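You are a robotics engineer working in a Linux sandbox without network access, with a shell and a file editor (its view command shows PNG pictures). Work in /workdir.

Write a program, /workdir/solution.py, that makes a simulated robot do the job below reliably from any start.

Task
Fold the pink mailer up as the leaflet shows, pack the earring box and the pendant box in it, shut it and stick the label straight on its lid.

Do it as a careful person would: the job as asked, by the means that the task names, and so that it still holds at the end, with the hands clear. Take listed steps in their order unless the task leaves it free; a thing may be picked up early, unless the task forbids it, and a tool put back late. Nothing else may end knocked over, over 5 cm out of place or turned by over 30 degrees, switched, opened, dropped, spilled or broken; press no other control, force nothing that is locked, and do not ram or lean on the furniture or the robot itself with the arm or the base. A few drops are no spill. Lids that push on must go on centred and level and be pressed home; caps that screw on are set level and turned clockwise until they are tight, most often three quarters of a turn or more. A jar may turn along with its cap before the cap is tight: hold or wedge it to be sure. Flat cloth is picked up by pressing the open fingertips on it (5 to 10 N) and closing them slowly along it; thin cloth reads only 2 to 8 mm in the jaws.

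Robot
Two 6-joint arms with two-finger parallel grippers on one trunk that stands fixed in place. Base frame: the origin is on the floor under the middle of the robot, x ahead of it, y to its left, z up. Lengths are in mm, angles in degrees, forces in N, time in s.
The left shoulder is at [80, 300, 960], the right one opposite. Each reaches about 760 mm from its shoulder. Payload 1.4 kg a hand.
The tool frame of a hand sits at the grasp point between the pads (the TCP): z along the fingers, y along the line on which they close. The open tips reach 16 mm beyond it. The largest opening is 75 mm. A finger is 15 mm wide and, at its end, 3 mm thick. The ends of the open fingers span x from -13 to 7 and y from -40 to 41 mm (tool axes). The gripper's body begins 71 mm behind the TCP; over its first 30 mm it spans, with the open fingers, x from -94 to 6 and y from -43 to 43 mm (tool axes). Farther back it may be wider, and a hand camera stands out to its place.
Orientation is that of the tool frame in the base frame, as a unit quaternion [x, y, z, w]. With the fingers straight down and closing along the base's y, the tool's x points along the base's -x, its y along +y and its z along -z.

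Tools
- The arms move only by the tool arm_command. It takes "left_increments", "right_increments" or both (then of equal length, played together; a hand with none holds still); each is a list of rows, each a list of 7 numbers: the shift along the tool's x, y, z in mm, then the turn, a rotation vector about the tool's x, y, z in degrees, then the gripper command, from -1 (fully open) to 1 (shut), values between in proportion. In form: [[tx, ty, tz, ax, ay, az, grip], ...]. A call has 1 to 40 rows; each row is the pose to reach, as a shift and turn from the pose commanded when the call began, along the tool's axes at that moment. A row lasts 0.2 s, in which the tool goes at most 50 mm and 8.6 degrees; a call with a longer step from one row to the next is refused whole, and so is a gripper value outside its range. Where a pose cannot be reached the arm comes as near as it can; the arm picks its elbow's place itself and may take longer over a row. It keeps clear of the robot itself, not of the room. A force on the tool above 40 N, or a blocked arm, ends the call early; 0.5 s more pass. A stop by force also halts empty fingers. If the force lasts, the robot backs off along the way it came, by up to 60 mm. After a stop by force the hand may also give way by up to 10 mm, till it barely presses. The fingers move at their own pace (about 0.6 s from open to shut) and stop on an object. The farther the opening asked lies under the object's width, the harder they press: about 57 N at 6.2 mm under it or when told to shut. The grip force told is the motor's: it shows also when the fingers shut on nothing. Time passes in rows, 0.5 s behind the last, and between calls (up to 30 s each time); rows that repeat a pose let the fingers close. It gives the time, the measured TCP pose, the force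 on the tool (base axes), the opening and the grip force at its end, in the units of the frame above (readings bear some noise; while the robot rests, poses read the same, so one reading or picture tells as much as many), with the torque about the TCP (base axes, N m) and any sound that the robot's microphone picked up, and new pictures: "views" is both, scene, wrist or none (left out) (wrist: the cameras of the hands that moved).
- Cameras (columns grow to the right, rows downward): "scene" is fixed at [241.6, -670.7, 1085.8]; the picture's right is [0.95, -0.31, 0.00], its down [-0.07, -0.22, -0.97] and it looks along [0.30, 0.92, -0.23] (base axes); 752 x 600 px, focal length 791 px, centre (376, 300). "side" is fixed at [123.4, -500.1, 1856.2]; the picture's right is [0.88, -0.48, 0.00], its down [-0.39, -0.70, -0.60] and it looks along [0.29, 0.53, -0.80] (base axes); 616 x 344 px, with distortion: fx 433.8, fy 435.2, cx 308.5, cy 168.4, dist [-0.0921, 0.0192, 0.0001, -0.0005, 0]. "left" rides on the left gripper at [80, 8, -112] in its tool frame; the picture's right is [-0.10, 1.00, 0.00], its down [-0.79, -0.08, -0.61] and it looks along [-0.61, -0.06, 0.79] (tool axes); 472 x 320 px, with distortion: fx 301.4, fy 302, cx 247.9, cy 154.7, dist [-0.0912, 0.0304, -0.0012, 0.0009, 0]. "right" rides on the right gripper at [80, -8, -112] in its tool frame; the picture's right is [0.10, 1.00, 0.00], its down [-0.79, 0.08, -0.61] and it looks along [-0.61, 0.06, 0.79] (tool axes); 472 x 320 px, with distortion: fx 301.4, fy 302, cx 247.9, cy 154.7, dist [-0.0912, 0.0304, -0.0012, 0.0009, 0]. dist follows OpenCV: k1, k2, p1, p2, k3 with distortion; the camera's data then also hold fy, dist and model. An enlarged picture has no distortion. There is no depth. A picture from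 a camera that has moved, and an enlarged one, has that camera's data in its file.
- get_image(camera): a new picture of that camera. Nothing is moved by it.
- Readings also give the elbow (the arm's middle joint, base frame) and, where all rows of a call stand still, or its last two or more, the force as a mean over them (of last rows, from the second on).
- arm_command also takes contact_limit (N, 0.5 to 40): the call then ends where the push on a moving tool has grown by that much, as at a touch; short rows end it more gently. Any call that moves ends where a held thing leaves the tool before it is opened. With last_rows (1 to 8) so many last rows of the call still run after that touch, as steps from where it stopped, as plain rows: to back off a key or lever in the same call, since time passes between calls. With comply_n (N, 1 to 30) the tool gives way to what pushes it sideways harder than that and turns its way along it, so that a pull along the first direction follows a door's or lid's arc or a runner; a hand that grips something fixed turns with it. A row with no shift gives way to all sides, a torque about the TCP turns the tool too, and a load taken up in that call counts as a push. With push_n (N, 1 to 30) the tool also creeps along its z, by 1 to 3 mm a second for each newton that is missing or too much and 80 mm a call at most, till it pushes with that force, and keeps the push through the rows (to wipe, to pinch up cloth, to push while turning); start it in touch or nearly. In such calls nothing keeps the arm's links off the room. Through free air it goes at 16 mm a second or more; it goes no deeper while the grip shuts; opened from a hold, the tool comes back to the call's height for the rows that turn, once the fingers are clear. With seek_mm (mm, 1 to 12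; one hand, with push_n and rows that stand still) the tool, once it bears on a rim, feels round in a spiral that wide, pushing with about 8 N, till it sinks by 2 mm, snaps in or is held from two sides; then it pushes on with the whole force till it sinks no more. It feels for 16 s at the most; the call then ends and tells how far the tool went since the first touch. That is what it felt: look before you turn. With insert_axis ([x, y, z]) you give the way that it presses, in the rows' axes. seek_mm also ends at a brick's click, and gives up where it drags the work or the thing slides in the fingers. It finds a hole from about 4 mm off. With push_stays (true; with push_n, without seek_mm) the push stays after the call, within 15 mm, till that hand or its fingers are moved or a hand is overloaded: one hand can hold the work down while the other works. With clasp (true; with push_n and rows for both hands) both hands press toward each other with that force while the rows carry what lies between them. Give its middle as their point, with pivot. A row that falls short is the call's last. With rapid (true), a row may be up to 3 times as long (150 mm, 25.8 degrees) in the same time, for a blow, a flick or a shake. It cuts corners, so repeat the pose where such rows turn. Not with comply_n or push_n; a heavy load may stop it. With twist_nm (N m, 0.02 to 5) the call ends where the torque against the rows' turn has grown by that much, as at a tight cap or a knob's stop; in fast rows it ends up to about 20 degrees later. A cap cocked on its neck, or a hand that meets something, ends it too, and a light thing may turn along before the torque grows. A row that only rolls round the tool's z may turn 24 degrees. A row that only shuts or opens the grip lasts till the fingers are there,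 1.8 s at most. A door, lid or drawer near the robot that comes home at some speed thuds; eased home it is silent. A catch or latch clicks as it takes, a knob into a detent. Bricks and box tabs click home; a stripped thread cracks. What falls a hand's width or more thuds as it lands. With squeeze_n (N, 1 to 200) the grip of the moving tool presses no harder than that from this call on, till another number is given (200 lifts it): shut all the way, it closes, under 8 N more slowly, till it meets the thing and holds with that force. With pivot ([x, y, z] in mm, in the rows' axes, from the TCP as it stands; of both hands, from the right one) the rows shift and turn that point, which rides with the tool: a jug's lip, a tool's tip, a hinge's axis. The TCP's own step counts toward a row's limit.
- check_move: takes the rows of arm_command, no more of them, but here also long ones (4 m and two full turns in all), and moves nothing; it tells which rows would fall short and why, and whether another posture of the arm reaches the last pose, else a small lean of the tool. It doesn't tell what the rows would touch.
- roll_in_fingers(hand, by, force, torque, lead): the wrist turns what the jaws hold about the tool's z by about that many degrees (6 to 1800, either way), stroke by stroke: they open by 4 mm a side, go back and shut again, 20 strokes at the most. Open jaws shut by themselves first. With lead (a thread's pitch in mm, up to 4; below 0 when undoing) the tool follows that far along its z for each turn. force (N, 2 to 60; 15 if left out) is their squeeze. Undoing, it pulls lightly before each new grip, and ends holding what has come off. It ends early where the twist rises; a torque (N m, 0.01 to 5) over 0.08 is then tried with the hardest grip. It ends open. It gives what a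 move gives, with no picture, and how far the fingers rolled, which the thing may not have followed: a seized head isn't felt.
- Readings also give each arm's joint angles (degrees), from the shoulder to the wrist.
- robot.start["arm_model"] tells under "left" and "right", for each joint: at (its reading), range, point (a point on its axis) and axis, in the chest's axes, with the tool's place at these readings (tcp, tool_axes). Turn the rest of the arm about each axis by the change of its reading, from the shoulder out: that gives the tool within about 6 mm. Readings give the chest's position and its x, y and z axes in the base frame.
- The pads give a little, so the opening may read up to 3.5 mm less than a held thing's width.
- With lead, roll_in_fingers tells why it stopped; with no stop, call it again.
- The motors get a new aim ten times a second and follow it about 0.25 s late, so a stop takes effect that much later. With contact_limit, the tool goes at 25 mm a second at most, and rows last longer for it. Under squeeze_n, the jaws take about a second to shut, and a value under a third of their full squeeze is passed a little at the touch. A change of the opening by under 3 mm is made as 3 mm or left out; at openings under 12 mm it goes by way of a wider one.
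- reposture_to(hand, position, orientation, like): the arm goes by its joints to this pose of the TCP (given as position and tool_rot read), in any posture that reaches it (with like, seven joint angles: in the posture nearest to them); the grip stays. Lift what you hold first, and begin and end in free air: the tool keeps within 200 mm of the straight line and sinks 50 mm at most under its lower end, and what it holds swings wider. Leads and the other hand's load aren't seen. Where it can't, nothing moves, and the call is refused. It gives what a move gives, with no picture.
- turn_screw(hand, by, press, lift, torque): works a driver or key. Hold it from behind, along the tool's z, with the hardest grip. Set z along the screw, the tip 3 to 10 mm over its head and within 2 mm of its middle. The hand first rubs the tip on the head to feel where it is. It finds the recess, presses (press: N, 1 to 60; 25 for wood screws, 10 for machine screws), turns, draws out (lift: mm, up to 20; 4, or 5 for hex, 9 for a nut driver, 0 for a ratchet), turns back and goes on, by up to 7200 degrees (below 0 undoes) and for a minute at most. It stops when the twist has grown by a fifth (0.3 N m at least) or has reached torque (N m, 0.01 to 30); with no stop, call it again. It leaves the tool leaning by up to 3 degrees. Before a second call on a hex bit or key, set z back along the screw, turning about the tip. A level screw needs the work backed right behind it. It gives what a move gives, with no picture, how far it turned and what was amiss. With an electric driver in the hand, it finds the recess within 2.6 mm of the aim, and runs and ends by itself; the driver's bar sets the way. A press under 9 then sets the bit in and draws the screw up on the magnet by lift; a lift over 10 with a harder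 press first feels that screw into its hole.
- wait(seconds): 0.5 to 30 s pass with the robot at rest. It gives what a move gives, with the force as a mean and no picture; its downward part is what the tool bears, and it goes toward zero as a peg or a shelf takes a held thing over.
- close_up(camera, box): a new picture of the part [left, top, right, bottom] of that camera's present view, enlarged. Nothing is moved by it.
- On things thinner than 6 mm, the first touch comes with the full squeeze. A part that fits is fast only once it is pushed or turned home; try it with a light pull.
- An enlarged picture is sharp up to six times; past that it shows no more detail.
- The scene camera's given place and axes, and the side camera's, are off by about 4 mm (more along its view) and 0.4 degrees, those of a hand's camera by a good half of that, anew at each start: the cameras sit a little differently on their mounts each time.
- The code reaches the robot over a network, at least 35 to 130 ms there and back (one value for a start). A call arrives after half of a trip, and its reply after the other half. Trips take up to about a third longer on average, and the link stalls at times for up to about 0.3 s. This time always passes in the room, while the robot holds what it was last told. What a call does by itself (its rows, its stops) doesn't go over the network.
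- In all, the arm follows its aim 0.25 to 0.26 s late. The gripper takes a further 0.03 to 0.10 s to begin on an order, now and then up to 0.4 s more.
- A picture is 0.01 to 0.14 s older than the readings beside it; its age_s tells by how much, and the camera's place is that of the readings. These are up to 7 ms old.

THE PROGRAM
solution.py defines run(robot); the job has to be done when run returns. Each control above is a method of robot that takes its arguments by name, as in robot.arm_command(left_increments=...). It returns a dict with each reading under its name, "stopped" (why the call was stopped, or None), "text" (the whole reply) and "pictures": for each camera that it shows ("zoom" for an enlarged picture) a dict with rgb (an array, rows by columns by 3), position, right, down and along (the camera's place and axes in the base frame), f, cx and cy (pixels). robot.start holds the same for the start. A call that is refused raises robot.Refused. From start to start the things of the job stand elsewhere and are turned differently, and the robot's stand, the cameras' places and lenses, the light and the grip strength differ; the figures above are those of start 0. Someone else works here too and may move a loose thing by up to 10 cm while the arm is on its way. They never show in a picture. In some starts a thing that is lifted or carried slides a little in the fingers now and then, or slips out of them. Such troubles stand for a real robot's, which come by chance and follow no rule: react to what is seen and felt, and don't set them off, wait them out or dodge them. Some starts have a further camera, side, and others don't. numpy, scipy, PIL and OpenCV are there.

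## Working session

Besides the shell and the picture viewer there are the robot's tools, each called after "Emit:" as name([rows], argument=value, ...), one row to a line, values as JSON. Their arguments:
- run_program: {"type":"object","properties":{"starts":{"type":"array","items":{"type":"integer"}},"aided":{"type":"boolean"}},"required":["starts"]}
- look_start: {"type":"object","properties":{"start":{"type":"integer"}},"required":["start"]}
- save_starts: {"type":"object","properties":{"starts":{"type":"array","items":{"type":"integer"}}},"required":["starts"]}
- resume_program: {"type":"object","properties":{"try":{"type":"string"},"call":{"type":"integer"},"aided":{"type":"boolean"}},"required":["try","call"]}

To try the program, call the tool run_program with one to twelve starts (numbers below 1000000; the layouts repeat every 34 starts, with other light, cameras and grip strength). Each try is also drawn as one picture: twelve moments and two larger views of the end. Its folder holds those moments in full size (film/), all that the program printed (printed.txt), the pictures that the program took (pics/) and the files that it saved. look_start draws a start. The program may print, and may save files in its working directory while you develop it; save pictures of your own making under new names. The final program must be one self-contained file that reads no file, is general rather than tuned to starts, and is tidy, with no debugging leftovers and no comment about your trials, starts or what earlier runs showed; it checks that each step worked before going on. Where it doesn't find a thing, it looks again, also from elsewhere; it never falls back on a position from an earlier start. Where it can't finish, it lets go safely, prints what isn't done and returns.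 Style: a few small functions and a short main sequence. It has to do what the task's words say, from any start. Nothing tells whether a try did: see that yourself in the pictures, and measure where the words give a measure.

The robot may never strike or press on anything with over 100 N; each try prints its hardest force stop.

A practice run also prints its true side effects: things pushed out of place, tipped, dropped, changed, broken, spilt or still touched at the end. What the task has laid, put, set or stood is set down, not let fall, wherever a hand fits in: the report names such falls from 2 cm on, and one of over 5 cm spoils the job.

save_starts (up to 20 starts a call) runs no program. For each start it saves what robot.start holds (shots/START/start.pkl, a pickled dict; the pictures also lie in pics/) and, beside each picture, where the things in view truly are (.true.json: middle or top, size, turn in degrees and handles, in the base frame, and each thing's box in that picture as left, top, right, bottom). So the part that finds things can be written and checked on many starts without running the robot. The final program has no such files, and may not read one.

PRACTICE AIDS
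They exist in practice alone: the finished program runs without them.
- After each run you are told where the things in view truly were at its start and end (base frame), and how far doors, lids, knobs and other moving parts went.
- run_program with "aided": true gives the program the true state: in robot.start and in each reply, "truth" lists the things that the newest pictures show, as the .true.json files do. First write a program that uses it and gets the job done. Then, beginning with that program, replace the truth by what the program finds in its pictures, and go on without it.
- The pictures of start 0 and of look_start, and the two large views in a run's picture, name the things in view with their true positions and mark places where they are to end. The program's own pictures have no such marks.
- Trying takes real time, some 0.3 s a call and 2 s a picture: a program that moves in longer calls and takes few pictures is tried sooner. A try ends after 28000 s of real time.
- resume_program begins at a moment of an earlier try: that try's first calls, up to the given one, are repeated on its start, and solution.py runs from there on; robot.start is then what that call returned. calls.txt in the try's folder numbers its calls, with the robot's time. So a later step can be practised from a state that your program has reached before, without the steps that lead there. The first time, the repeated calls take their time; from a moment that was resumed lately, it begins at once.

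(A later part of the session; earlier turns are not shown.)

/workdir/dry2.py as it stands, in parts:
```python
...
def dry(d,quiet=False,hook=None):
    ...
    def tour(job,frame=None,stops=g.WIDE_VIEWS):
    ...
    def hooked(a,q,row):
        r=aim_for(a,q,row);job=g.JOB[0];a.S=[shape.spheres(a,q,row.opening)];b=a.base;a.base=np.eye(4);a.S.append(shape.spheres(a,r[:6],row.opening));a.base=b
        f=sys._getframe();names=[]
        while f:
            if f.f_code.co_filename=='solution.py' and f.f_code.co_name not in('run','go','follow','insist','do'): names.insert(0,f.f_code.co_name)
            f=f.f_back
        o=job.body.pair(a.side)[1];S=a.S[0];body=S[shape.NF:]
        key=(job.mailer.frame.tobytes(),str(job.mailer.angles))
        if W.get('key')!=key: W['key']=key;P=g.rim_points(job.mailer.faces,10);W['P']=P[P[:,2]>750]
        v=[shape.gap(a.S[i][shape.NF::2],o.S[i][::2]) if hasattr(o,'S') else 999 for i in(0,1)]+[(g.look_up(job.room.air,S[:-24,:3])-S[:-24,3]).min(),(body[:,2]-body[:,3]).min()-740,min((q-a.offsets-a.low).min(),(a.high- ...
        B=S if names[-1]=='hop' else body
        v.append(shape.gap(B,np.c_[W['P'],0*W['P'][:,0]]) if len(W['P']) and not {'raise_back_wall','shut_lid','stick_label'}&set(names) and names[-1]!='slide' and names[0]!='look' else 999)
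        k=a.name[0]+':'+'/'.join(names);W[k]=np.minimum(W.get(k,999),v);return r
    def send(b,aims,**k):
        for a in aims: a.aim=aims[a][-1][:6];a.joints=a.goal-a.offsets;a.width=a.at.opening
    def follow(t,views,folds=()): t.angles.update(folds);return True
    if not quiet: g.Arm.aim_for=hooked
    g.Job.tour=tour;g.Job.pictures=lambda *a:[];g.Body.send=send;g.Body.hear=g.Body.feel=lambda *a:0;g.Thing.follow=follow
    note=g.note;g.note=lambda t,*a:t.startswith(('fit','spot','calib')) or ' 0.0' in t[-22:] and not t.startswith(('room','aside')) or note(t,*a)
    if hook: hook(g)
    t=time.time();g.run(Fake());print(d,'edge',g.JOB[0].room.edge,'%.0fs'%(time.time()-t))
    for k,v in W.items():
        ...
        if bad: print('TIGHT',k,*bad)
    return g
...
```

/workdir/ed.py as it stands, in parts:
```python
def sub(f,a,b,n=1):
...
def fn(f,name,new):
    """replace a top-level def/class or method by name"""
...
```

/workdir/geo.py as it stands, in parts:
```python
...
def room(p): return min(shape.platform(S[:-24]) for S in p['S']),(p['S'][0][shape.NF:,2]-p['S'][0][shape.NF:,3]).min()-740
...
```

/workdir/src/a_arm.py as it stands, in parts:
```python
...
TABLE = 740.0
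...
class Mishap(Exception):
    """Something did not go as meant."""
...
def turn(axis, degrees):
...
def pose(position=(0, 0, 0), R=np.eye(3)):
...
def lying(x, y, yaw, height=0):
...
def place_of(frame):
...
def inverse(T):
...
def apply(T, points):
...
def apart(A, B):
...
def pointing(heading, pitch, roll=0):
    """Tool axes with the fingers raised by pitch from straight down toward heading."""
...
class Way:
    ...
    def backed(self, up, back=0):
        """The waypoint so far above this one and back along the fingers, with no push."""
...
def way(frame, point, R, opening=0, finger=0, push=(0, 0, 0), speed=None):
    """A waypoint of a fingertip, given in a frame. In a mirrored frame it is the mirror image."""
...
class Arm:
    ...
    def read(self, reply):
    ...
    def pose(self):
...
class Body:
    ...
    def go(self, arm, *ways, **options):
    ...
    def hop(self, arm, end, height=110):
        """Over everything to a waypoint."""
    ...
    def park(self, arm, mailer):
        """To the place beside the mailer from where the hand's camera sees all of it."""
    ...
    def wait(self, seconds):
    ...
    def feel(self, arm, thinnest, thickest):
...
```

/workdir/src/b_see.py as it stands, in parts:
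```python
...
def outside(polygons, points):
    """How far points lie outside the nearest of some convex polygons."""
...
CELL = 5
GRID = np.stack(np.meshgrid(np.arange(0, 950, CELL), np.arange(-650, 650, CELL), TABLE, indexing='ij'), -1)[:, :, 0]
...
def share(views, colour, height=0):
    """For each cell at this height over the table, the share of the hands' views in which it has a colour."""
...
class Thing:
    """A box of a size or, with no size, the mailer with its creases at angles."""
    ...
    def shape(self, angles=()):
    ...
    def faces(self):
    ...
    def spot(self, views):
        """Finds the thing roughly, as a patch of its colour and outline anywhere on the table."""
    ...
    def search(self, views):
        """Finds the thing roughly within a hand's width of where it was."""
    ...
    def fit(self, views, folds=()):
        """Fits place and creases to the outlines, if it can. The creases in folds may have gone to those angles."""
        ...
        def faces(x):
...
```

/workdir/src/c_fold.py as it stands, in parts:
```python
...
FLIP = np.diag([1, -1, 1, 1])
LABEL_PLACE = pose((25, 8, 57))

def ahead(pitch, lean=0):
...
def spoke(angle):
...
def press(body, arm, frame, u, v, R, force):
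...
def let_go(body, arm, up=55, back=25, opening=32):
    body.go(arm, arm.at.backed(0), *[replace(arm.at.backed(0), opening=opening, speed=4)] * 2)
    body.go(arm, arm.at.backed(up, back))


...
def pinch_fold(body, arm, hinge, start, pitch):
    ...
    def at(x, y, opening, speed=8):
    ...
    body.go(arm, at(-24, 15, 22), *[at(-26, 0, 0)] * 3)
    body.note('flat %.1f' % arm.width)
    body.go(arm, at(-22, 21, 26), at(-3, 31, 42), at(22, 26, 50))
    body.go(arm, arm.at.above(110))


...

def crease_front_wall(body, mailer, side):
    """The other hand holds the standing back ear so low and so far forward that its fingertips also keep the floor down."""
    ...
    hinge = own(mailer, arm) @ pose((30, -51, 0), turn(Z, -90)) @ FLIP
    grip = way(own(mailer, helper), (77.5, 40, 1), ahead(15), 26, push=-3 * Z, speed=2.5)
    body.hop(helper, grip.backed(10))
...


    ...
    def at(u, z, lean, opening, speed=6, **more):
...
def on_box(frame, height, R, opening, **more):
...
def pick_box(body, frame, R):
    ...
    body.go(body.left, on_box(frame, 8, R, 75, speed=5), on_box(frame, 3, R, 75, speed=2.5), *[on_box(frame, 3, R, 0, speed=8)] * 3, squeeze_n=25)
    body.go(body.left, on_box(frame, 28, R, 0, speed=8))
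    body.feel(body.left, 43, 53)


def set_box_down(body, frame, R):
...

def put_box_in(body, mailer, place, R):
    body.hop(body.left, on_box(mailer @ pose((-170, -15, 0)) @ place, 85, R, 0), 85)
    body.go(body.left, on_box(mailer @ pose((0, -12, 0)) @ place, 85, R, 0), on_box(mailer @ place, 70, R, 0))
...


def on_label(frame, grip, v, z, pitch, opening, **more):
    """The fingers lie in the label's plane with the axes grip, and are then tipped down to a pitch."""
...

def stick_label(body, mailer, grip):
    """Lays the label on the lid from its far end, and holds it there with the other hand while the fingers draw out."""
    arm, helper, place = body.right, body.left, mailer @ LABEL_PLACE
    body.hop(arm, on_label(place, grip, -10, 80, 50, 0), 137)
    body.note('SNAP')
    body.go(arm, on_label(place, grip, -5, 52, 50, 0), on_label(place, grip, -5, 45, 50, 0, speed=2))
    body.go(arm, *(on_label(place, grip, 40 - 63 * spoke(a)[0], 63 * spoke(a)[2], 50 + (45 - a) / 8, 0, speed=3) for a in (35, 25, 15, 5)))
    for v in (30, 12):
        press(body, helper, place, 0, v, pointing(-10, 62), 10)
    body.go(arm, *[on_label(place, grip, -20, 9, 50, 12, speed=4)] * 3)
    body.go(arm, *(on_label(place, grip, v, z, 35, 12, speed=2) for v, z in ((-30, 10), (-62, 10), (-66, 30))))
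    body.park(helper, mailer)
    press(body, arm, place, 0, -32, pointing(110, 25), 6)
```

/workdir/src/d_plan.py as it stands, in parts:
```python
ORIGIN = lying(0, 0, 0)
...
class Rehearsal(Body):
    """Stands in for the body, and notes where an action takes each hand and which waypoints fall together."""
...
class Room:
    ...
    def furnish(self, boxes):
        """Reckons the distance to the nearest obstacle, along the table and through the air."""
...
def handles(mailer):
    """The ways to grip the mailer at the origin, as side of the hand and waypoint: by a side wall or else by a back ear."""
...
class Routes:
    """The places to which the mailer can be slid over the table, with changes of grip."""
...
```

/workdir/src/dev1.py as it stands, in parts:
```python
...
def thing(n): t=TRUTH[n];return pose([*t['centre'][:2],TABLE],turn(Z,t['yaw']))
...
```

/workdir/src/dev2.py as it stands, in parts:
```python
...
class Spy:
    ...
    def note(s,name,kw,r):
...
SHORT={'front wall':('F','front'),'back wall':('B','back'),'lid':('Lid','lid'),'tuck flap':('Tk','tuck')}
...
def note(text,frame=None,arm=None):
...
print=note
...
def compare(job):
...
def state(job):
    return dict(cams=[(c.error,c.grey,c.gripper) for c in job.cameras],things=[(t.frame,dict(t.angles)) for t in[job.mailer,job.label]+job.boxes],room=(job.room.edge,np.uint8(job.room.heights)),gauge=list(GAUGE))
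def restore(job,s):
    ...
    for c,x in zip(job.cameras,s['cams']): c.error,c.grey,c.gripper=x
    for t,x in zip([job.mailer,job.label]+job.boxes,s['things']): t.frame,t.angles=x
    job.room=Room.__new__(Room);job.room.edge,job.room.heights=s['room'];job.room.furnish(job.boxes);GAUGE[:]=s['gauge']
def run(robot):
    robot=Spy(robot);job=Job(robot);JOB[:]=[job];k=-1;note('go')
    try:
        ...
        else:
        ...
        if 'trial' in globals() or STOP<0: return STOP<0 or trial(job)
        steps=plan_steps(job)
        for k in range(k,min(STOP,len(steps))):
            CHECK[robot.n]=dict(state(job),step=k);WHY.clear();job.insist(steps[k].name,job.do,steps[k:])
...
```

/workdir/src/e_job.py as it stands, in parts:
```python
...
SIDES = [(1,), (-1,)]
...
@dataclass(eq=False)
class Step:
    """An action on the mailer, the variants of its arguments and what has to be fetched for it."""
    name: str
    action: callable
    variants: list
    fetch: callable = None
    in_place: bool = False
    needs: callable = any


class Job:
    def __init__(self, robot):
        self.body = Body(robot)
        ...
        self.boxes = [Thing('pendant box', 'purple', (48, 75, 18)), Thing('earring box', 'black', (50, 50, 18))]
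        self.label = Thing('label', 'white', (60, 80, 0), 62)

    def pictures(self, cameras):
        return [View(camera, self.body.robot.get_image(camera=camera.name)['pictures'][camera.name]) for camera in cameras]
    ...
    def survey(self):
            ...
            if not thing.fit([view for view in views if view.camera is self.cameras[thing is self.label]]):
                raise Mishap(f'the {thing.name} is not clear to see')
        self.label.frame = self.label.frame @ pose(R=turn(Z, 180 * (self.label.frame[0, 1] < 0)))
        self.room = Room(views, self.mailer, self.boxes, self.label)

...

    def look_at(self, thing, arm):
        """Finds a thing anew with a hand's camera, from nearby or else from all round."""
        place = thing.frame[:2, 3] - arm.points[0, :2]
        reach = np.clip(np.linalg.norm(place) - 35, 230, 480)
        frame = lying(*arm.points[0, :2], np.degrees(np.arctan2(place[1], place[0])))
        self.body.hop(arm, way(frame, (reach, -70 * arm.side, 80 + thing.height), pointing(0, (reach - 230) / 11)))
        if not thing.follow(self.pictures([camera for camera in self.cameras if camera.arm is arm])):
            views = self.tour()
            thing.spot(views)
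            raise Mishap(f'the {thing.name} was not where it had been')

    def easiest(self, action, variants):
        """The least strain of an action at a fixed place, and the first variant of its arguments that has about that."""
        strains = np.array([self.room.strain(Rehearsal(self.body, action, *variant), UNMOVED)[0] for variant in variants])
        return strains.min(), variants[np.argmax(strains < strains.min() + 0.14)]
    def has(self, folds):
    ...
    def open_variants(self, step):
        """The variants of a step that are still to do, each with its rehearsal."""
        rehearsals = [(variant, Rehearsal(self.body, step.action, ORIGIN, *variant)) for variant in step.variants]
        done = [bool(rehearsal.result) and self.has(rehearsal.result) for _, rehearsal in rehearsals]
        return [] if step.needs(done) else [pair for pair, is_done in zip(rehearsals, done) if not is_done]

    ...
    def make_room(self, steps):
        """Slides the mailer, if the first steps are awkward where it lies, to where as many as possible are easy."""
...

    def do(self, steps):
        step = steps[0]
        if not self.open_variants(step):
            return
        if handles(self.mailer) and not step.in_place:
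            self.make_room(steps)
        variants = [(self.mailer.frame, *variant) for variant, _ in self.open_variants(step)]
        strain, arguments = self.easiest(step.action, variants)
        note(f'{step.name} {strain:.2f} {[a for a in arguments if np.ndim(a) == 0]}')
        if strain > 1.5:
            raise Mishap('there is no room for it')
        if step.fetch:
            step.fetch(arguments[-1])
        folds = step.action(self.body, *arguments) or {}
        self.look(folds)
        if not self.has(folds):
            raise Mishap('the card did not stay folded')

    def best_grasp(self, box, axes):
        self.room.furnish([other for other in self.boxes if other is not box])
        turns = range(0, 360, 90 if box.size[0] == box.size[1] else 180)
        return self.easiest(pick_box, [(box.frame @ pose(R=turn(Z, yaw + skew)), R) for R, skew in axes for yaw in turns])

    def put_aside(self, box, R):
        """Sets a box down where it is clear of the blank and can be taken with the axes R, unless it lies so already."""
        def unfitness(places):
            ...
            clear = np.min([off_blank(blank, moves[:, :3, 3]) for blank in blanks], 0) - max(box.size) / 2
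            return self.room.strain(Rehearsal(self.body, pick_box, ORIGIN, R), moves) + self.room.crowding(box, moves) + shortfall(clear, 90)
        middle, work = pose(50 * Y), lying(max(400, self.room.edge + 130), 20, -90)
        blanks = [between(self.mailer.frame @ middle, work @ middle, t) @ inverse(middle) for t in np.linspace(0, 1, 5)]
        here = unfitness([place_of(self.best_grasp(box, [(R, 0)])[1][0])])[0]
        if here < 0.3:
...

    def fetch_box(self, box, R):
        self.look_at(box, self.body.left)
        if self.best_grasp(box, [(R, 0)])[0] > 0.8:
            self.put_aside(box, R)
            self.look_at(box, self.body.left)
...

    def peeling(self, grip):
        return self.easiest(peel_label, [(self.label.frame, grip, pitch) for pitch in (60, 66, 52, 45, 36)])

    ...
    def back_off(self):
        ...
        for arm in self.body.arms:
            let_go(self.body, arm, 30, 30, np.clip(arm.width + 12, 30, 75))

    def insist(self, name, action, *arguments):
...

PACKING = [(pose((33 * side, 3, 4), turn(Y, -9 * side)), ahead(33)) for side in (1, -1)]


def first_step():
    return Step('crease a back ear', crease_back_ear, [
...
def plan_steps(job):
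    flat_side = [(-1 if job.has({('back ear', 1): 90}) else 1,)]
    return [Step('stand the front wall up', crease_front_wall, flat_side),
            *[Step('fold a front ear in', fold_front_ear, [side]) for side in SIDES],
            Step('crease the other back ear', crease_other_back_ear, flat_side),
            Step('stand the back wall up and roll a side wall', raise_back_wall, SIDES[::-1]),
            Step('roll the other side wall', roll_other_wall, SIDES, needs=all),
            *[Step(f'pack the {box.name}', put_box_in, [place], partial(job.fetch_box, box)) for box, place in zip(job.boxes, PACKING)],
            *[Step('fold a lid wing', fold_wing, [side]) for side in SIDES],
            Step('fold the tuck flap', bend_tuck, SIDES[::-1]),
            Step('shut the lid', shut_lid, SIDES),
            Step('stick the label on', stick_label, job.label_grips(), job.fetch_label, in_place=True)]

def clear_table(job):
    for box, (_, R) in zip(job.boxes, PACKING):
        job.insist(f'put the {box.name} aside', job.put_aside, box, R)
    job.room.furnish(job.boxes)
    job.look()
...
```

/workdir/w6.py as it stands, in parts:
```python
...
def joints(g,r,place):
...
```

View /workdir/v/a.png

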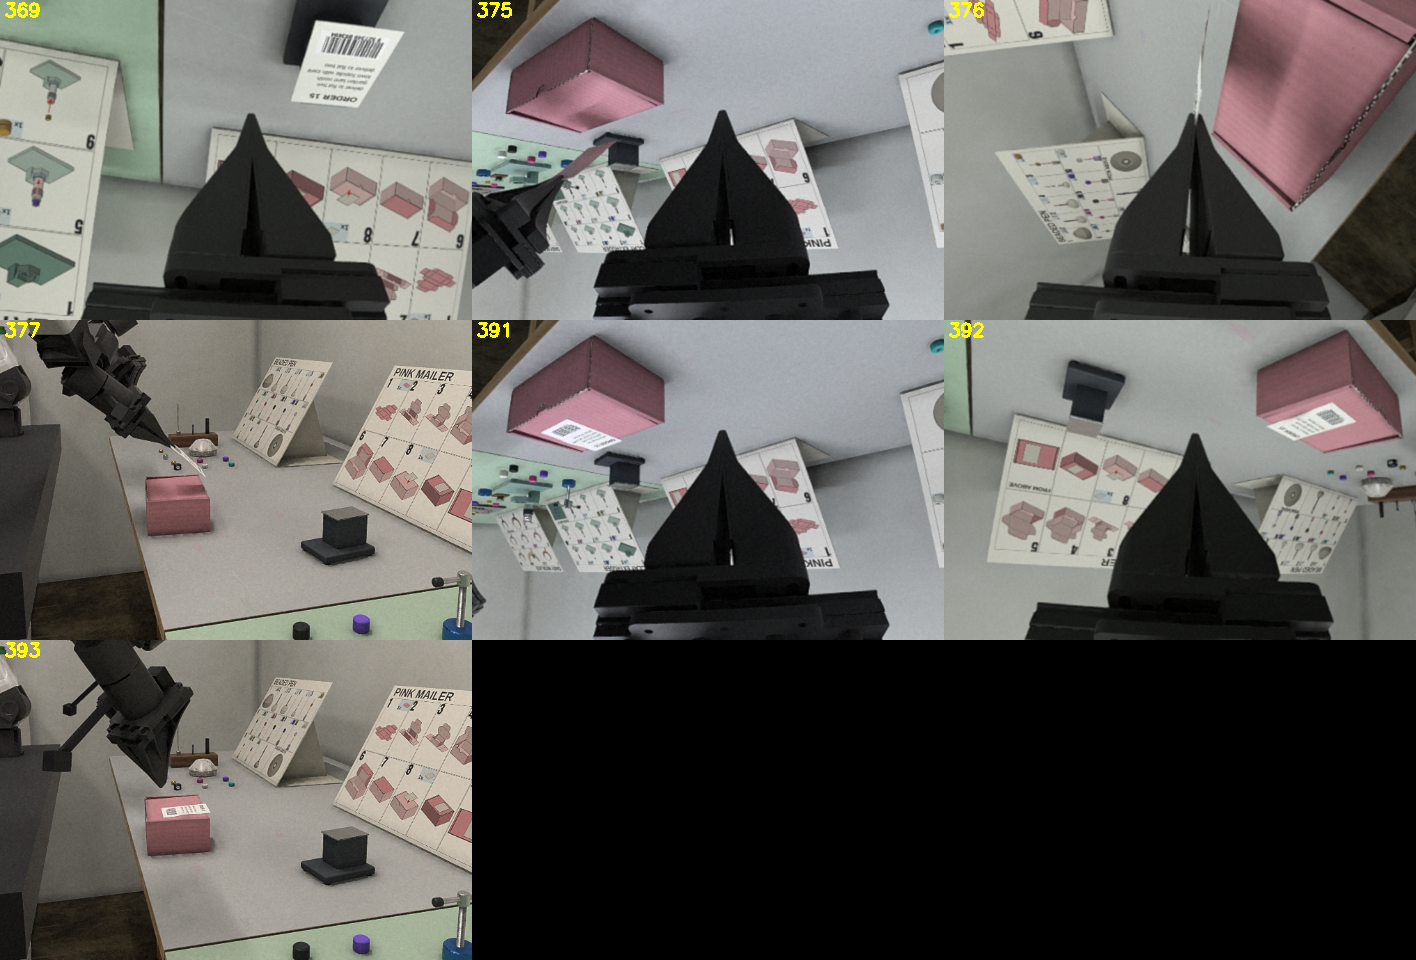

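```bash
cd /workdir && python - <<'E'
from ed import *
sub('c_fold',"LABEL_PLACE = pose((25, 8, 57))","LABEL_PLACE = pose((22, 0, 58))")
fn('c_fold','stick_label','''
def stick_label(body, mailer, grip):
    """Lays the label on the lid from its far end, and holds it there with the other hand while the fingers draw out."""
    arm, helper, place = body.right, body.left, mailer @ LABEL_PLACE
    body.hop(arm, on_label(place, grip, -17, 80, 50, 0), 137)
    body.feel(arm, 0.1, 2)
    body.go(arm, on_label(place, grip, -12, 51, 50, 0), on_label(place, grip, -12, 44, 50, 0, speed=2))
    body.go(arm, *(on_label(place, grip, 33 - 63 * spoke(a)[0], 62 * spoke(a)[2], 50 + (45 - a) / 8, 0, speed=3) for a in (35, 25, 15, 5)))
    for v in (26, 6):
        press(body, helper, place, 0, v, pointing(-10, 62), 10)
    body.go(arm, *[on_label(place, grip, -27, 8, 50, 12, speed=4)] * 3)
    body.go(arm, *(on_label(place, grip, v, z, 35, 12, speed=2) for v, z in ((-37, 9), (-69, 9), (-73, 30))))
    body.park(helper, mailer)
    press(body, arm, place, 0, -34, pointing(110, 25), 6)
''')
fn('e_job','Step','''
class Step:
    """An action on the mailer, the variants of its arguments, what has to be fetched for it and how else than by its creases it is checked."""
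    name: str
    action: callable
    variants: list
    fetch: callable = None
    check: callable = None
    in_place: bool = False
    needs: callable = any
    begun: bool = False
''')
sub('e_job',"""        self.label = Thing('label', 'white', (60, 80, 0), 62)
""","""        self.label = Thing('label', 'white', (60, 80, 0), 62)
        self.folds = {}
""")
fn('e_job','look','''
    def look(self):
        """Parks the hands and finds the mailer anew, with the creases that were last worked on."""
        for arm in self.body.arms:
            self.body.park(arm, self.mailer.frame)
        if not (self.mailer.follow(self.pictures(self.cameras), self.folds) or self.mailer.follow(self.tour(), self.folds)):
            raise Mishap('the mailer is not clear to see')
        self.folds = {}
        compare(self)

    def view_from(self, arm, waypoint):
        self.body.hop(arm, waypoint)
        return self.pictures([camera for camera in self.cameras if camera.arm is arm])
''')
fn('e_job','look_at','''
    def look_at(self, thing, arm):
        """Finds a thing anew with a hand's camera. If it is gone, it is first sought from all round."""
        for attempt in range(3):
            if attempt:
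                thing.spot(self.tour())
            place = thing.frame[:2, 3] - arm.points[0, :2]
            reach = np.clip(np.linalg.norm(place) - 35, 230, 480)
            frame = lying(*arm.points[0, :2], np.degrees(np.arctan2(place[1], place[0])))
            aside = 70 * arm.side * (1 if attempt == 2 else -1)
            if thing.follow(self.view_from(arm, way(frame, (reach, aside, 80 + thing.height), pointing(0, (reach - 230) / 11)))):
                return
        raise Mishap(f'the {thing.name} is not clear to see')
''')
fn('e_job','do','''
    def do(self, steps):
        """Does the first of the steps, unless it is done already, and checks it."""
        step = steps[0]
        if self.is_done(step):
            return
        if handles(self.mailer) and not step.in_place:
            self.make_room(steps)
        variants = [(self.mailer.frame, *variant) for variant, _ in self.open_variants(step)]
        strain, arguments = self.easiest(step.action, variants)
        note(f'{step.name} {strain:.2f} {[a for a in arguments if np.ndim(a) == 0]}')
        if strain > 1.5:
            raise Mishap('there is no room for it')
        if step.fetch:
            step.fetch(arguments[-1])
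        step.begun, self.folds = True, Rehearsal(self.body, step.action, *arguments).result or {}
        step.action(self.body, *arguments)
        if not step.in_place:
            self.look()
        if not self.is_done(step):
            raise Mishap('the pictures do not show it done')

    def is_done(self, step):
        return step.begun and step.check() if step.check else not self.open_variants(step)
''')
sub('e_job',"""    def peeling(self, grip):
""","""    def is_packed(self, box):
        views = self.view_from(self.body.left, way(self.mailer.frame, (0, 5, 120), ahead(5)))
        inside = outside(self.mailer.faces[:1], GRID) < -5
        packed = share(views, box.colour, box.size[2])[inside].sum() * CELL ** 2 > 0.4 * box.size[0] * box.size[1]
        note(f'inside {share(views, box.colour, box.size[2])[inside].sum() * CELL ** 2 / box.size[0] / box.size[1]:.2f} black {share(views, "black", 18)[inside].sum() / 100:.2f}')
        self.body.park(self.body.left, self.mailer.frame)
        if packed:
            self.boxes.remove(box)
        self.room.furnish(self.boxes)
        return packed

    def is_shut(self):
        return abs(self.mailer.seen['back'] + self.mailer.seen['lid'] - 180) < 10 and self.mailer.seen['tuck'] > 60

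    def is_labelled(self):
        place = self.mailer.frame @ LABEL_PLACE
        label = replace(self.label, frame=place, height=LABEL_PLACE[2, 3])
        found = label.fit(self.view_from(self.body.right, way(place, (60, -25, 85), ahead(15))))
        self.body.park(self.body.right, self.mailer.frame)
        note(f'label seen {found} {place_of(inverse(place) @ label.frame).round(1)}')
        compare(self)
        return found and np.less(apart(place, label.frame), (25, 10)).all()

    def peeling(self, grip):
        self.label.frame = self.label.frame @ pose(R=turn(Z, 180 * (self.label.frame[0, 1] < 0)))
""")
sub('e_job',"""                raise Mishap(f'the {thing.name} is not clear to see')
        self.label.frame = self.label.frame @ pose(R=turn(Z, 180 * (self.label.frame[0, 1] < 0)))
""","""                raise Mishap(f'the {thing.name} is not clear to see')
""")
sub('e_job',"""[place], partial(job.fetch_box, box)) for box, place in zip(job.boxes, PACKING)],""","""[place], partial(job.fetch_box, box), partial(job.is_packed, box))
              for box, place in zip(job.boxes, PACKING)],""")
sub('e_job',"Step('shut the lid', shut_lid, SIDES)","Step('shut the lid', shut_lid, SIDES, check=job.is_shut)")
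sub('e_job',"job.fetch_label, in_place=True","job.fetch_label, job.is_labelled, in_place=True")
sub('e_job',"done = [bool(rehearsal.result) and self.has(rehearsal.result) for","done = [not step.check and self.has(rehearsal.result) for")
sub('e_job',"""            let_go(self.body, arm, 30, 30, np.clip(arm.width + 12, 30, 75))
""","""            let_go(self.body, arm, 30 * (arm.at.point[2] < TABLE + 130), 30, np.clip(arm.width + 12, 30, 75))
""")
sub('c_fold',"    body.go(arm, arm.at.backed(up, back))\n","    body.go(arm, arm.at.backed(up, back), squeeze_n=200)\n")
sub('c_fold',"""    body.note('flat %.1f' % arm.width)
""","""    body.note('flat %.1f' % arm.width)
    body.wait(1)
""")
sub('e_job',"""    for box, (_, R) in zip(job.boxes, PACKING):
        job.insist(f'put the {box.name} aside', job.put_aside, box, R)
""","""    for box in sorted(job.boxes, key=lambda box: job.best_grasp(box)[0]):
        job.insist(f'put the {box.name} aside', job.put_aside, box)
""")
# one grasp for packing
sub('e_job',"PACKING = [(pose((33 * side, 3, 4), turn(Y, -9 * side)), ahead(33)) for side in (1, -1)]\n\n\n","")
sub('e_job',"for box, place in zip(job.boxes, PACKING)]","for box, side in zip(job.boxes, SIDES)]")
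sub('e_job',"put_box_in, [place],","put_box_in, [side],")
sub('e_job',"def best_grasp(self, box, axes):","def best_grasp(self, box, axes=((PACKING, 0),)):")
sub('e_job',"self.best_grasp(box, [(R, 0)])","self.best_grasp(box)",3)
sub('e_job',"def put_aside(self, box, R):","def put_aside(self, box):")
sub('e_job',"self.put_aside(box, R)","self.put_aside(box)")
sub('e_job',"can be taken with the axes R,","can be taken for packing,")
sub('e_job',"pick_box, ORIGIN, R)","pick_box, ORIGIN, PACKING)")
sub('e_job',"def fetch_box(self, box, R):","def fetch_box(self, box, _):")
sub('c_fold',"""def put_box_in(body, mailer, place, R):
""","""PACKING = ahead(33)


def put_box_in(body, mailer, side):
    place, R = pose((33 * side, 3, 4), turn(Y, -9 * side)), PACKING
""")
sub('c_fold',"""    body.go(body.left, on_box(frame, 28, R, 0, speed=8))
    body.feel(body.left, 43, 53)
""","""    body.go(body.left, on_box(frame, 28, R, 0, speed=8))
    body.note('box %.1f' % body.left.width)
    body.feel(body.left, 43, 53)
""",2)
sub('dev2',"things=[(t.frame,dict(t.angles)) for t in[job.mailer,job.label]+job.boxes]","things=[(t.frame,dict(t.angles)) for t in[job.mailer,job.label]+job.boxes],names=[b.name for b in job.boxes]")
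sub('dev2',"    for t,x in zip([job.mailer,job.label]+job.boxes","    job.boxes=[b for b in job.boxes if b.name in s.get('names',b.name)]\n    for t,x in zip([job.mailer,job.label]+job.boxes")
sub('dev2',"        steps=plan_steps(job)\n","        left,job.boxes=job.boxes,boxes;steps=plan_steps(job);job.boxes=left\n")
sub('dev2',"JOB[:]=[job];k=-1","JOB[:]=[job];boxes=list(job.boxes);k=-1")
s=open('dry2.py').read().replace("g.Thing.follow=follow\n","g.Thing.follow=follow;g.Job.is_shut=lambda j:True\n    def packed(j,b): j.view_from(j.body.left,g.way(j.mailer.frame,(0,5,120),g.ahead(5)));j.body.park(j.body.left,j.mailer.frame);j.boxes.remove(b);j.room.furnish(j.boxes);return True\n    g.Job.is_packed=packed;g.Job.is_labelled=lambda j:j.view_from(j.body.right,g.way(j.mailer.frame@g.LABEL_PLACE,(60,-25,85),g.ahead(15))) or True\n");open('dry2.py','w').write(s)
E
python dry2.py 071_start9 071_start29 2>&1 | cut -c1-170
```

```text
0 go  
0 aside earring box here 0.63 grasp 0.00 best 0.07 [490 320 -30]  
0 crease a back ear 0.00 [1, 22, 1, 1, 25, 36, 42]  
5 room here 0.24 best 0.02 of 733  
5 slide left [397.  17. -75.] [412. -43. -75.]  
5 unreachable left [413. -33. 861.] [39. 66. 29. 82. 93. 52.] -5  
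5 room here 28.33 best 0.00 of 1123  
5 slide left [412. -43. -75.] [397.   2. -90.]  
7 DONE  
071_start9 edge 290.0 29s
TIGHT l:is_done/view_from/hop joint -19 card -9
TIGHT l:is_done/park/hop joint -19 card -9
TIGHT r:fetch_label/peel_label obst -10
0 go  
0 aside earring box here 1.38 grasp 0.00 best 0.06 [ 475  460 -130]  
0 aside pendant box here 24.39 grasp 0.00 best 0.27 [ 595  360 -130]  
0 crease a back ear 0.00 [-1, 22, 1, 1, 25, 36, 42]  
5 room here 25.26 best 0.92 of 996  
5 slide right [483. 142. -84.] [423.   7. -94.]  
5 room here 0.92 best 0.92 of 1047  
5 stand the back wall up and roll a side wall 0.20 [1]  
5 room here 0.96 best 0.00 of 1143  
5 slide right [423.   7. -94.] [498.  -8. -89.]  
5 unreachable left [489.  32. 865.] [29. 72. 14. 85. 90. 25.] -18  
5 room here 6.82 best 0.00 of 1030  
5 slide right [498.  -8. -89.] [468.  -8. -89.]  
7 room here 20.24 best 0.00 of 1034  
7 slide right [468.  -8. -89.] [483.  22. -69.]  
7 DONE  
071_start29 edge 395.0 35s
TIGHT l:is_done/view_from/hop joint -18 card -7
TIGHT l:is_done/park/hop joint -18 card -7
TIGHT r:fetch_label/peel_label obst -10
```

```bash
cd /workdir && sed -i 's/(0, 5, 120), ahead(5)/(0, -35, 100), ahead(25)/' src/e_job.py && sed -i 's/(0,5,120),g.ahead(5)/(0,-35,100),g.ahead(25)/' dry2.py && (python dry2.py 071_start8 2>&1 | cut -c1-170 > /tmp/a & python dry2.py 071_start29 2>&1 | cut -c1-170| grep "TIGHT\|unre"; wait; cat /tmp/a); python build.py x="TRIES=3"
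```

```text
TIGHT r:fetch_label/peel_label obst -10
0 go  
0 crease a back ear 0.17 [-1, 42, -1, 1, -140, 104, 49]  
1 room here 174.51 best 17.73 of 339  
1 slide left [ 508.  131. -155.] [ 388.  176. -115.]  
1 room here 17.73 best 17.73 of 339  
1 stand the front wall up 17.52 [-1]  
1 stand the front wall up: there is no room for it  
1 room here 17.73 best 17.73 of 339  
1 stand the front wall up 17.52 [-1]  
1 stand the front wall up: there is no room for it  
1 room here 17.73 best 17.73 of 339  
1 stand the front wall up 17.52 [-1]  
1 stand the front wall up: there is no room for it  
1 room here 17.73 best 17.73 of 339  
1 stand the front wall up 17.52 [-1]  
1 stand the front wall up: there is no room for it  
1 GAVE UP stand the front wall up  
071_start8 edge 240.0 25s
```

```bash
cd /workdir && cat rooms.py; cat > w7.py <<'E'
import numpy as np,cv2
def draw(g,job,places=(),dots=(),name='a'):
    h=job.room.heights;im=cv2.resize(np.uint8(np.dstack([255-h.clip(0,220)-30*(h>0)]*3)),None,fx=4,fy=4,interpolation=0)
    P=lambda p:np.int32((np.asarray(p)[...,:2]-g.GRID[0,0,:2])[...,::-1]*0.8)
    im[int(job.room.edge*.8)]=(0,128,0)
    for t,c in zip([job.mailer,job.label]+job.boxes,((200,0,255),(0,160,160),(255,0,100),(0,0,0))): cv2.polylines(im,list(P(t.faces)),True,c)
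    for p in places: cv2.polylines(im,list(P(g.apply(g.lying(*p),job.mailer.shape()))),True,(0,0,255))
    for p in dots: cv2.circle(im,tuple(map(int,P(p))),1,(255,0,0),-1)
    cv2.imwrite(f'v/{name}.png',im[::-1,::-1][60:660,80:960])
E
python - <<'E'
import dry2,numpy as np,w7
def hook(g): g.STOP=0
g=dry2.dry('071_start8',True,hook);job=g.JOB[0]
R=g.Routes(job.body,job.room,job.mailer);P=R.places[R.goals];print(P.min(0),P.max(0));w7.draw(g,job,[(388,176,-115)],P)
E
```

```text
import sys,numpy as np,cv2,dry2,pickle
def draw(g,job):
    h=job.room.heights;im=cv2.applyColorMap(np.uint8(np.clip(h*1.1,0,255)),cv2.COLORMAP_JET);im[h==0]=235
    im[g.GRID[...,0]<job.room.edge]//=2
    im=cv2.resize(im,None,fx=2,fy=2,interpolation=cv2.INTER_NEAREST)
    for t,c in zip([job.mailer,job.label]+job.boxes,((180,100,255),(0,160,0),(160,0,120),(0,0,0))):
        for f in t.faces: cv2.polylines(im,[np.int32((f[:,[1,0]]-g.GRID[0,0,[1,0]])/g.CELL*2)],True,c,1)
    return np.ascontiguousarray(im[::-1,::-1])
if __name__=='__main__':
    I=[]
    for d in sys.argv[1:]:
        def hook(g): g.STOP=-1;g.clear_table=lambda j:0
        g=dry2.dry(d,True,hook);im=draw(g,g.JOB[0]);cv2.putText(im,d,(5,370),0,0.6,(255,255,255),2);I.append(im)
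    while len(I)%3: I.append(I[0]*0)
    cv2.imwrite('v/rooms.png',np.vstack([np.hstack(I[i:i+3]) for i in range(0,len(I),3)]))
0 go  
0 crease a back ear 0.17 [-1, 42, -1, 1, -140, 104, 49]  
1 DONE  
071_start8 edge 240.0 13s
[ 312.74   26.34 -129.64] [477.74 221.34 -49.64]
```

View /workdir/v/a.png

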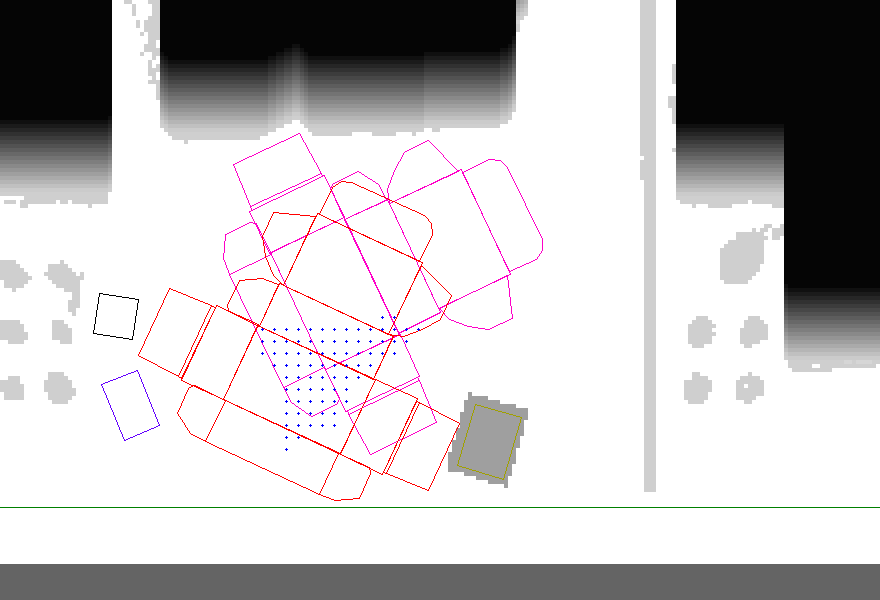

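```bash
cd /workdir && python - <<'E'
import dry2,numpy as np,w7,w6
def hook(g): g.STOP=0
g=dry2.dry('071_start8',True,hook);job=g.JOB[0];print(job.mailer.angles)
R=g.Routes(job.body,job.room,job.mailer);P=R.places[R.goals]
st=g.plan_steps(job);s=job.strain(st[:1],P);P=P[np.argsort(s)[:6]]
r=w6.why(g,job,g.crease_front_wall,(-1,),list(P)+[(430,y,a) for y in(0,40,80) for a in(-110,-90,-70)]);w6.joints(g,r,P[0])
print(g.place_of(job.label.frame))
w6.why(g,job,g.crease_front_wall,(1,),[(x,y,a) for x in(400,430) for y in(40,120,180) for a in(-110,-90,-70)])
E
```

```text
0 go  
0 crease a back ear 0.17 [-1, 42, -1, 1, -140, 104, 49]  
1 DONE  
071_start8 edge 240.0 13s
{('back ear', 1): 90}
[ 388.  176. -115.] 17.52 l[-14, 39] r[1, 83] a[44]
[ 373.  176. -115.] 17.72 l[-15, 24] r[10, 78] a[42]
[418. 101. -85.] 21.17 l[20, 48] r[-17, 51] a[45]
[ 418.  161. -115.] 21.70 l[-9, 45] r[-11, 79] a[45]
[433. 146. -65.] 25.38 l[23, 45] r[-19, 84] a[45]
[448.  86. -55.] 25.38 l[43, 24] r[-19, 58] a[36]
[ 430    0 -110] 0.00 l[33, 48] r[36, 35] a[45]
[430   0 -90] 0.00 l[37, 26] r[33, 35] a[45]
[430   0 -70] 3.86 l[46, -13] r[14, 39] a[45]
[ 430   40 -110] 0.00 l[27, 74] r[31, 39] a[45]
[430  40 -90] 0.00 l[30, 56] r[22, 35] a[45]
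[430  40 -70] 8.95 l[38, 16] r[-8, 36] a[45]
[ 430   80 -110] 0.00 l[20, 66] r[26, 38] a[45]
[430  80 -90] 0.01 l[25, 59] r[5, 43] a[45]
[430  80 -70] 25.38 l[30, 46] r[-19, 39] a[45]
l [ -30. -129.  110.] [  -6.   -1.  136.   52.   56. -127.] -14
l [ -30. -129.    7.] [  -6.   19.  146.   23.   56. -127.] -14
l [-30. -99.   7.] [  -3.   22.  140.   22.   55. -123.] -10
l [ -30. -105.   10.] [   0.   27.  129.   37.   60. -118.] -6
l [ -30. -100.   20.] [   0.   25.  129.   38.   59. -118.] -6
l [-30. -93.  29.] [   1.   23.  128.   39.   59. -118.] -6
l [-30. -84.  37.] [   1.   22.  128.   39.   58. -118.] -5
l [-30. -74.  43.] [   1.   22.  126.   39.   58. -118.] -5
l [-30. -63.  46.] [   2.   22.  125.   39.   57. -117.] -4
l [-30. -51.  47.] [   2.   23.  124.   38.   56. -116.] -4
l [-30. -41.  46.] [   3.   23.  123.   36.   56. -116.] -3
l [-30. -32.  43.] [   3.   24.  123.   34.   55. -116.] -3
l [-30. -24.  39.] [   3.   26.  123.   31.   55. -115.] -3
l [-30. -17.  32.] [   4.   27.  123.   28.   54. -115.] -2
l [-30. -11.  25.] [   4.   28.  124.   24.   54. -115.] -2
l [-30.  -7.  16.] [   4.   30.  125.   21.   53. -115.] -2
l [-30.  -8.   4.] [   4.   32.  125.   18.   53. -115.] -2
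l [-30.  -8.  25.] [   4.   28.  125.   22.   53. -115.] -2
l [-30. -26.  43.] [   2.   23.  128.   26.   53. -117.] -4
l [-30. -51.  49.] [   0.   18.  133.   27.   53. -119.] -6
l [-30. -79.  61.] [  -2.   12.  137.   31.   53. -122.] -10
r [ 78.  40. 110.] [ 50.  63.  35.  79. 104.  74.] 2
r [78. 40. 11.] [ 50.  66.  52.  59. 104.  74.] 19
r [78. 40.  1.] [ 50.  66.  53.  57. 104.  74.] 20
r [78. 40.  1.] [ 50.  66.  53.  57. 104.  74.] 20
r [78. 40.  1.] [ 50.  66.  53.  57. 104.  74.] 20
r [78. 40.  1.] [ 50.  66.  53.  57. 104.  74.] 20
r [78. 40.  1.] [ 50.  66.  53.  57. 104.  74.] 20
r [78. 42. 28.] [47. 68. 44. 66. 97. 72.] 11
r [78. 40.  1.] [ 50.  66.  53.  57. 104.  74.] 20
r [78. 40.  1.] [ 50.  66.  53.  57. 104.  74.] 20
r [78. 40.  1.] [ 50.  66.  53.  57. 104.  74.] 20
r [78. 40.  1.] [ 50.  66.  53.  57. 104.  74.] 20
r [78. 34. 80.] [ 50.  61.  44.  71. 104.  75.] 11
[ 322.98  -61.76 -106.27]
[ 400   40 -110] 0.93 l[31, 121] r[50, 0] a[45]
[400  40 -90] 1.82 l[36, 130] r[36, -4] a[45]
[400  40 -70] 7.17 l[36, 97] r[34, -23] a[45]
[ 400  120 -110] 1.75 l[37, 146] r[63, -4] a[45]
[400 120 -90] 1.75 l[40, 131] r[55, -4] a[45]
[400 120 -70] 0.93 l[41, 120] r[49, 0] a[45]
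[ 400  180 -110] 0.00 l[38, 103] r[42, 20] a[38]
[400 180 -90] 0.00 l[42, 96] r[52, 15] a[45]
[400 180 -70] 0.93 l[43, 74] r[49, 0] a[45]
[ 430   40 -110] 1.53 l[14, 140] r[53, -3] a[45]
[430  40 -90] 1.94 l[31, 137] r[41, -5] a[45]
[430  40 -70] 9.22 l[33, 101] r[40, -28] a[45]
[ 430  120 -110] 1.75 l[31, 150] r[60, -4] a[41]
[430 120 -90] 0.93 l[36, 146] r[59, 0] a[45]
[430 120 -70] 0.93 l[38, 129] r[53, 0] a[45]
[ 430  180 -110] 0.00 l[34, 108] r[39, 40] a[31]
[430 180 -90] 0.00 l[38, 94] r[46, 15] a[45]
[430 180 -70] 0.93 l[40, 80] r[41, 0] a[45]
```

```bash
cd /workdir && python - <<'E'
from ed import *
sub('c_fold',"def crease_front_wall(body, mailer, side):","def crease_front_wall(body, mailer, side, lean):")
sub('c_fold',"(77.5, 40, 1), ahead(15), 26,","(77.5, 40, 1 + lean / 5), ahead(15, lean), 26,")
sub('e_job',"""    flat_side = [(-1 if job.has({('back ear', 1): 90}) else 1,)]
    return [Step('stand the front wall up', crease_front_wall, flat_side),""","""    flat_side = -1 if job.has({('back ear', 1): 90}) else 1
    return [Step('stand the front wall up', crease_front_wall, [(flat_side, lean) for lean in (0, 15)]),""")
sub('e_job',"crease_other_back_ear, flat_side)","crease_other_back_ear, [(flat_side,)])")
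E
python dry2.py 071_start8 2>&1 | cut -c1-170
```

```text
0 go  
0 crease a back ear 0.17 [-1, 42, -1, 1, -140, 104, 49]  
1 room here 148.63 best 0.00 of 339  
1 slide left [ 508.  131. -155.] [433. 116. -85.]  
2 room here 0.29 best 0.00 of 642  
2 slide left [433. 116. -85.] [418. 131. -75.]  
5 room here 26.31 best 0.67 of 679  
5 slide left [418. 131. -75.] [ 343.  161. -125.]  
5 room here 0.67 best 0.67 of 679  
5 stand the back wall up and roll a side wall 0.46 [-1]  
5 room here 49.72 best 0.00 of 959  
5 slide left [ 343.  161. -125.] [538.  86. -90.]  
5 room here 50.19 best 0.00 of 1057  
5 slide left [538.  86. -90.] [403.  71. -85.]  
7 DONE  
071_start8 edge 240.0 33s
TIGHT r:crease_front_wall/hop card 5
TIGHT r:raise_back_wall/roll_side_wall/let_go obst 2
TIGHT r:fetch_label/peel_label/hop obst 4
TIGHT r:fetch_label/peel_label obst -10
```

```bash
cd /workdir && python build.py x="TRIES=3"; cat > ns.py <<'E'
"""python ns.py RUN [starts] : notes, shortened"""
import sys,glob,re
def short(d,full=False):
    out=[]
    for l in open(d+'/notes.txt'):
        l=re.sub(r'\s+',' ',l).replace('[ ','[').replace(' ]',']').strip()
        m=re.match(r'\d+ fit \w+ (\d+) (\d+)(.*)',l)
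        if m and int(m[1])>130+4*int(m[2]): l=m[3].strip()
        m=re.match(r'\d+ err \[(\S+) (\S+) (\S+)\](.*)',l)
        if m and max(abs(float(x)) for x in m.groups()[:3])<2.5: l=m[4].strip()
        if re.match(r'\d+ (go|spot.* 0\.[4-9]|spot.* 1\.)',l): l=''
        if l: out.append(l)
    return out
if __name__=='__main__':
    for d in sorted(glob.glob(f'runs/{sys.argv[1]}*')):
        sel=[a.split(':') for a in sys.argv[2:] if a.split(':')[0]==d.split('start')[1]]
        if len(sys.argv)>2 and not sel: continue
        try: o=short(d)
        except OSError: print(d,'no notes');continue
        if not sel: o=[l for l in o if re.search(r': |GAVE|DONE|unreach|SHORT|calib|stopped|thud|\d err',l)];o=[re.sub(r'( [lr]?[A-Z][A-Za-z]{0,2}-?\d+[,\d-]*)+$','',l)[:90] for l in o]
        elif len(sel[0])>1:
            n=0;a,b=map(int,(sel[0][1:]+[9999])[:2]);o=[l for l in o if a<=(n:=int(l.split()[0]) if l.split()[0].isdigit() else n)<=b]
        print('==',d[5:],' | '.join(o))
E
```

```text
(no output)
```

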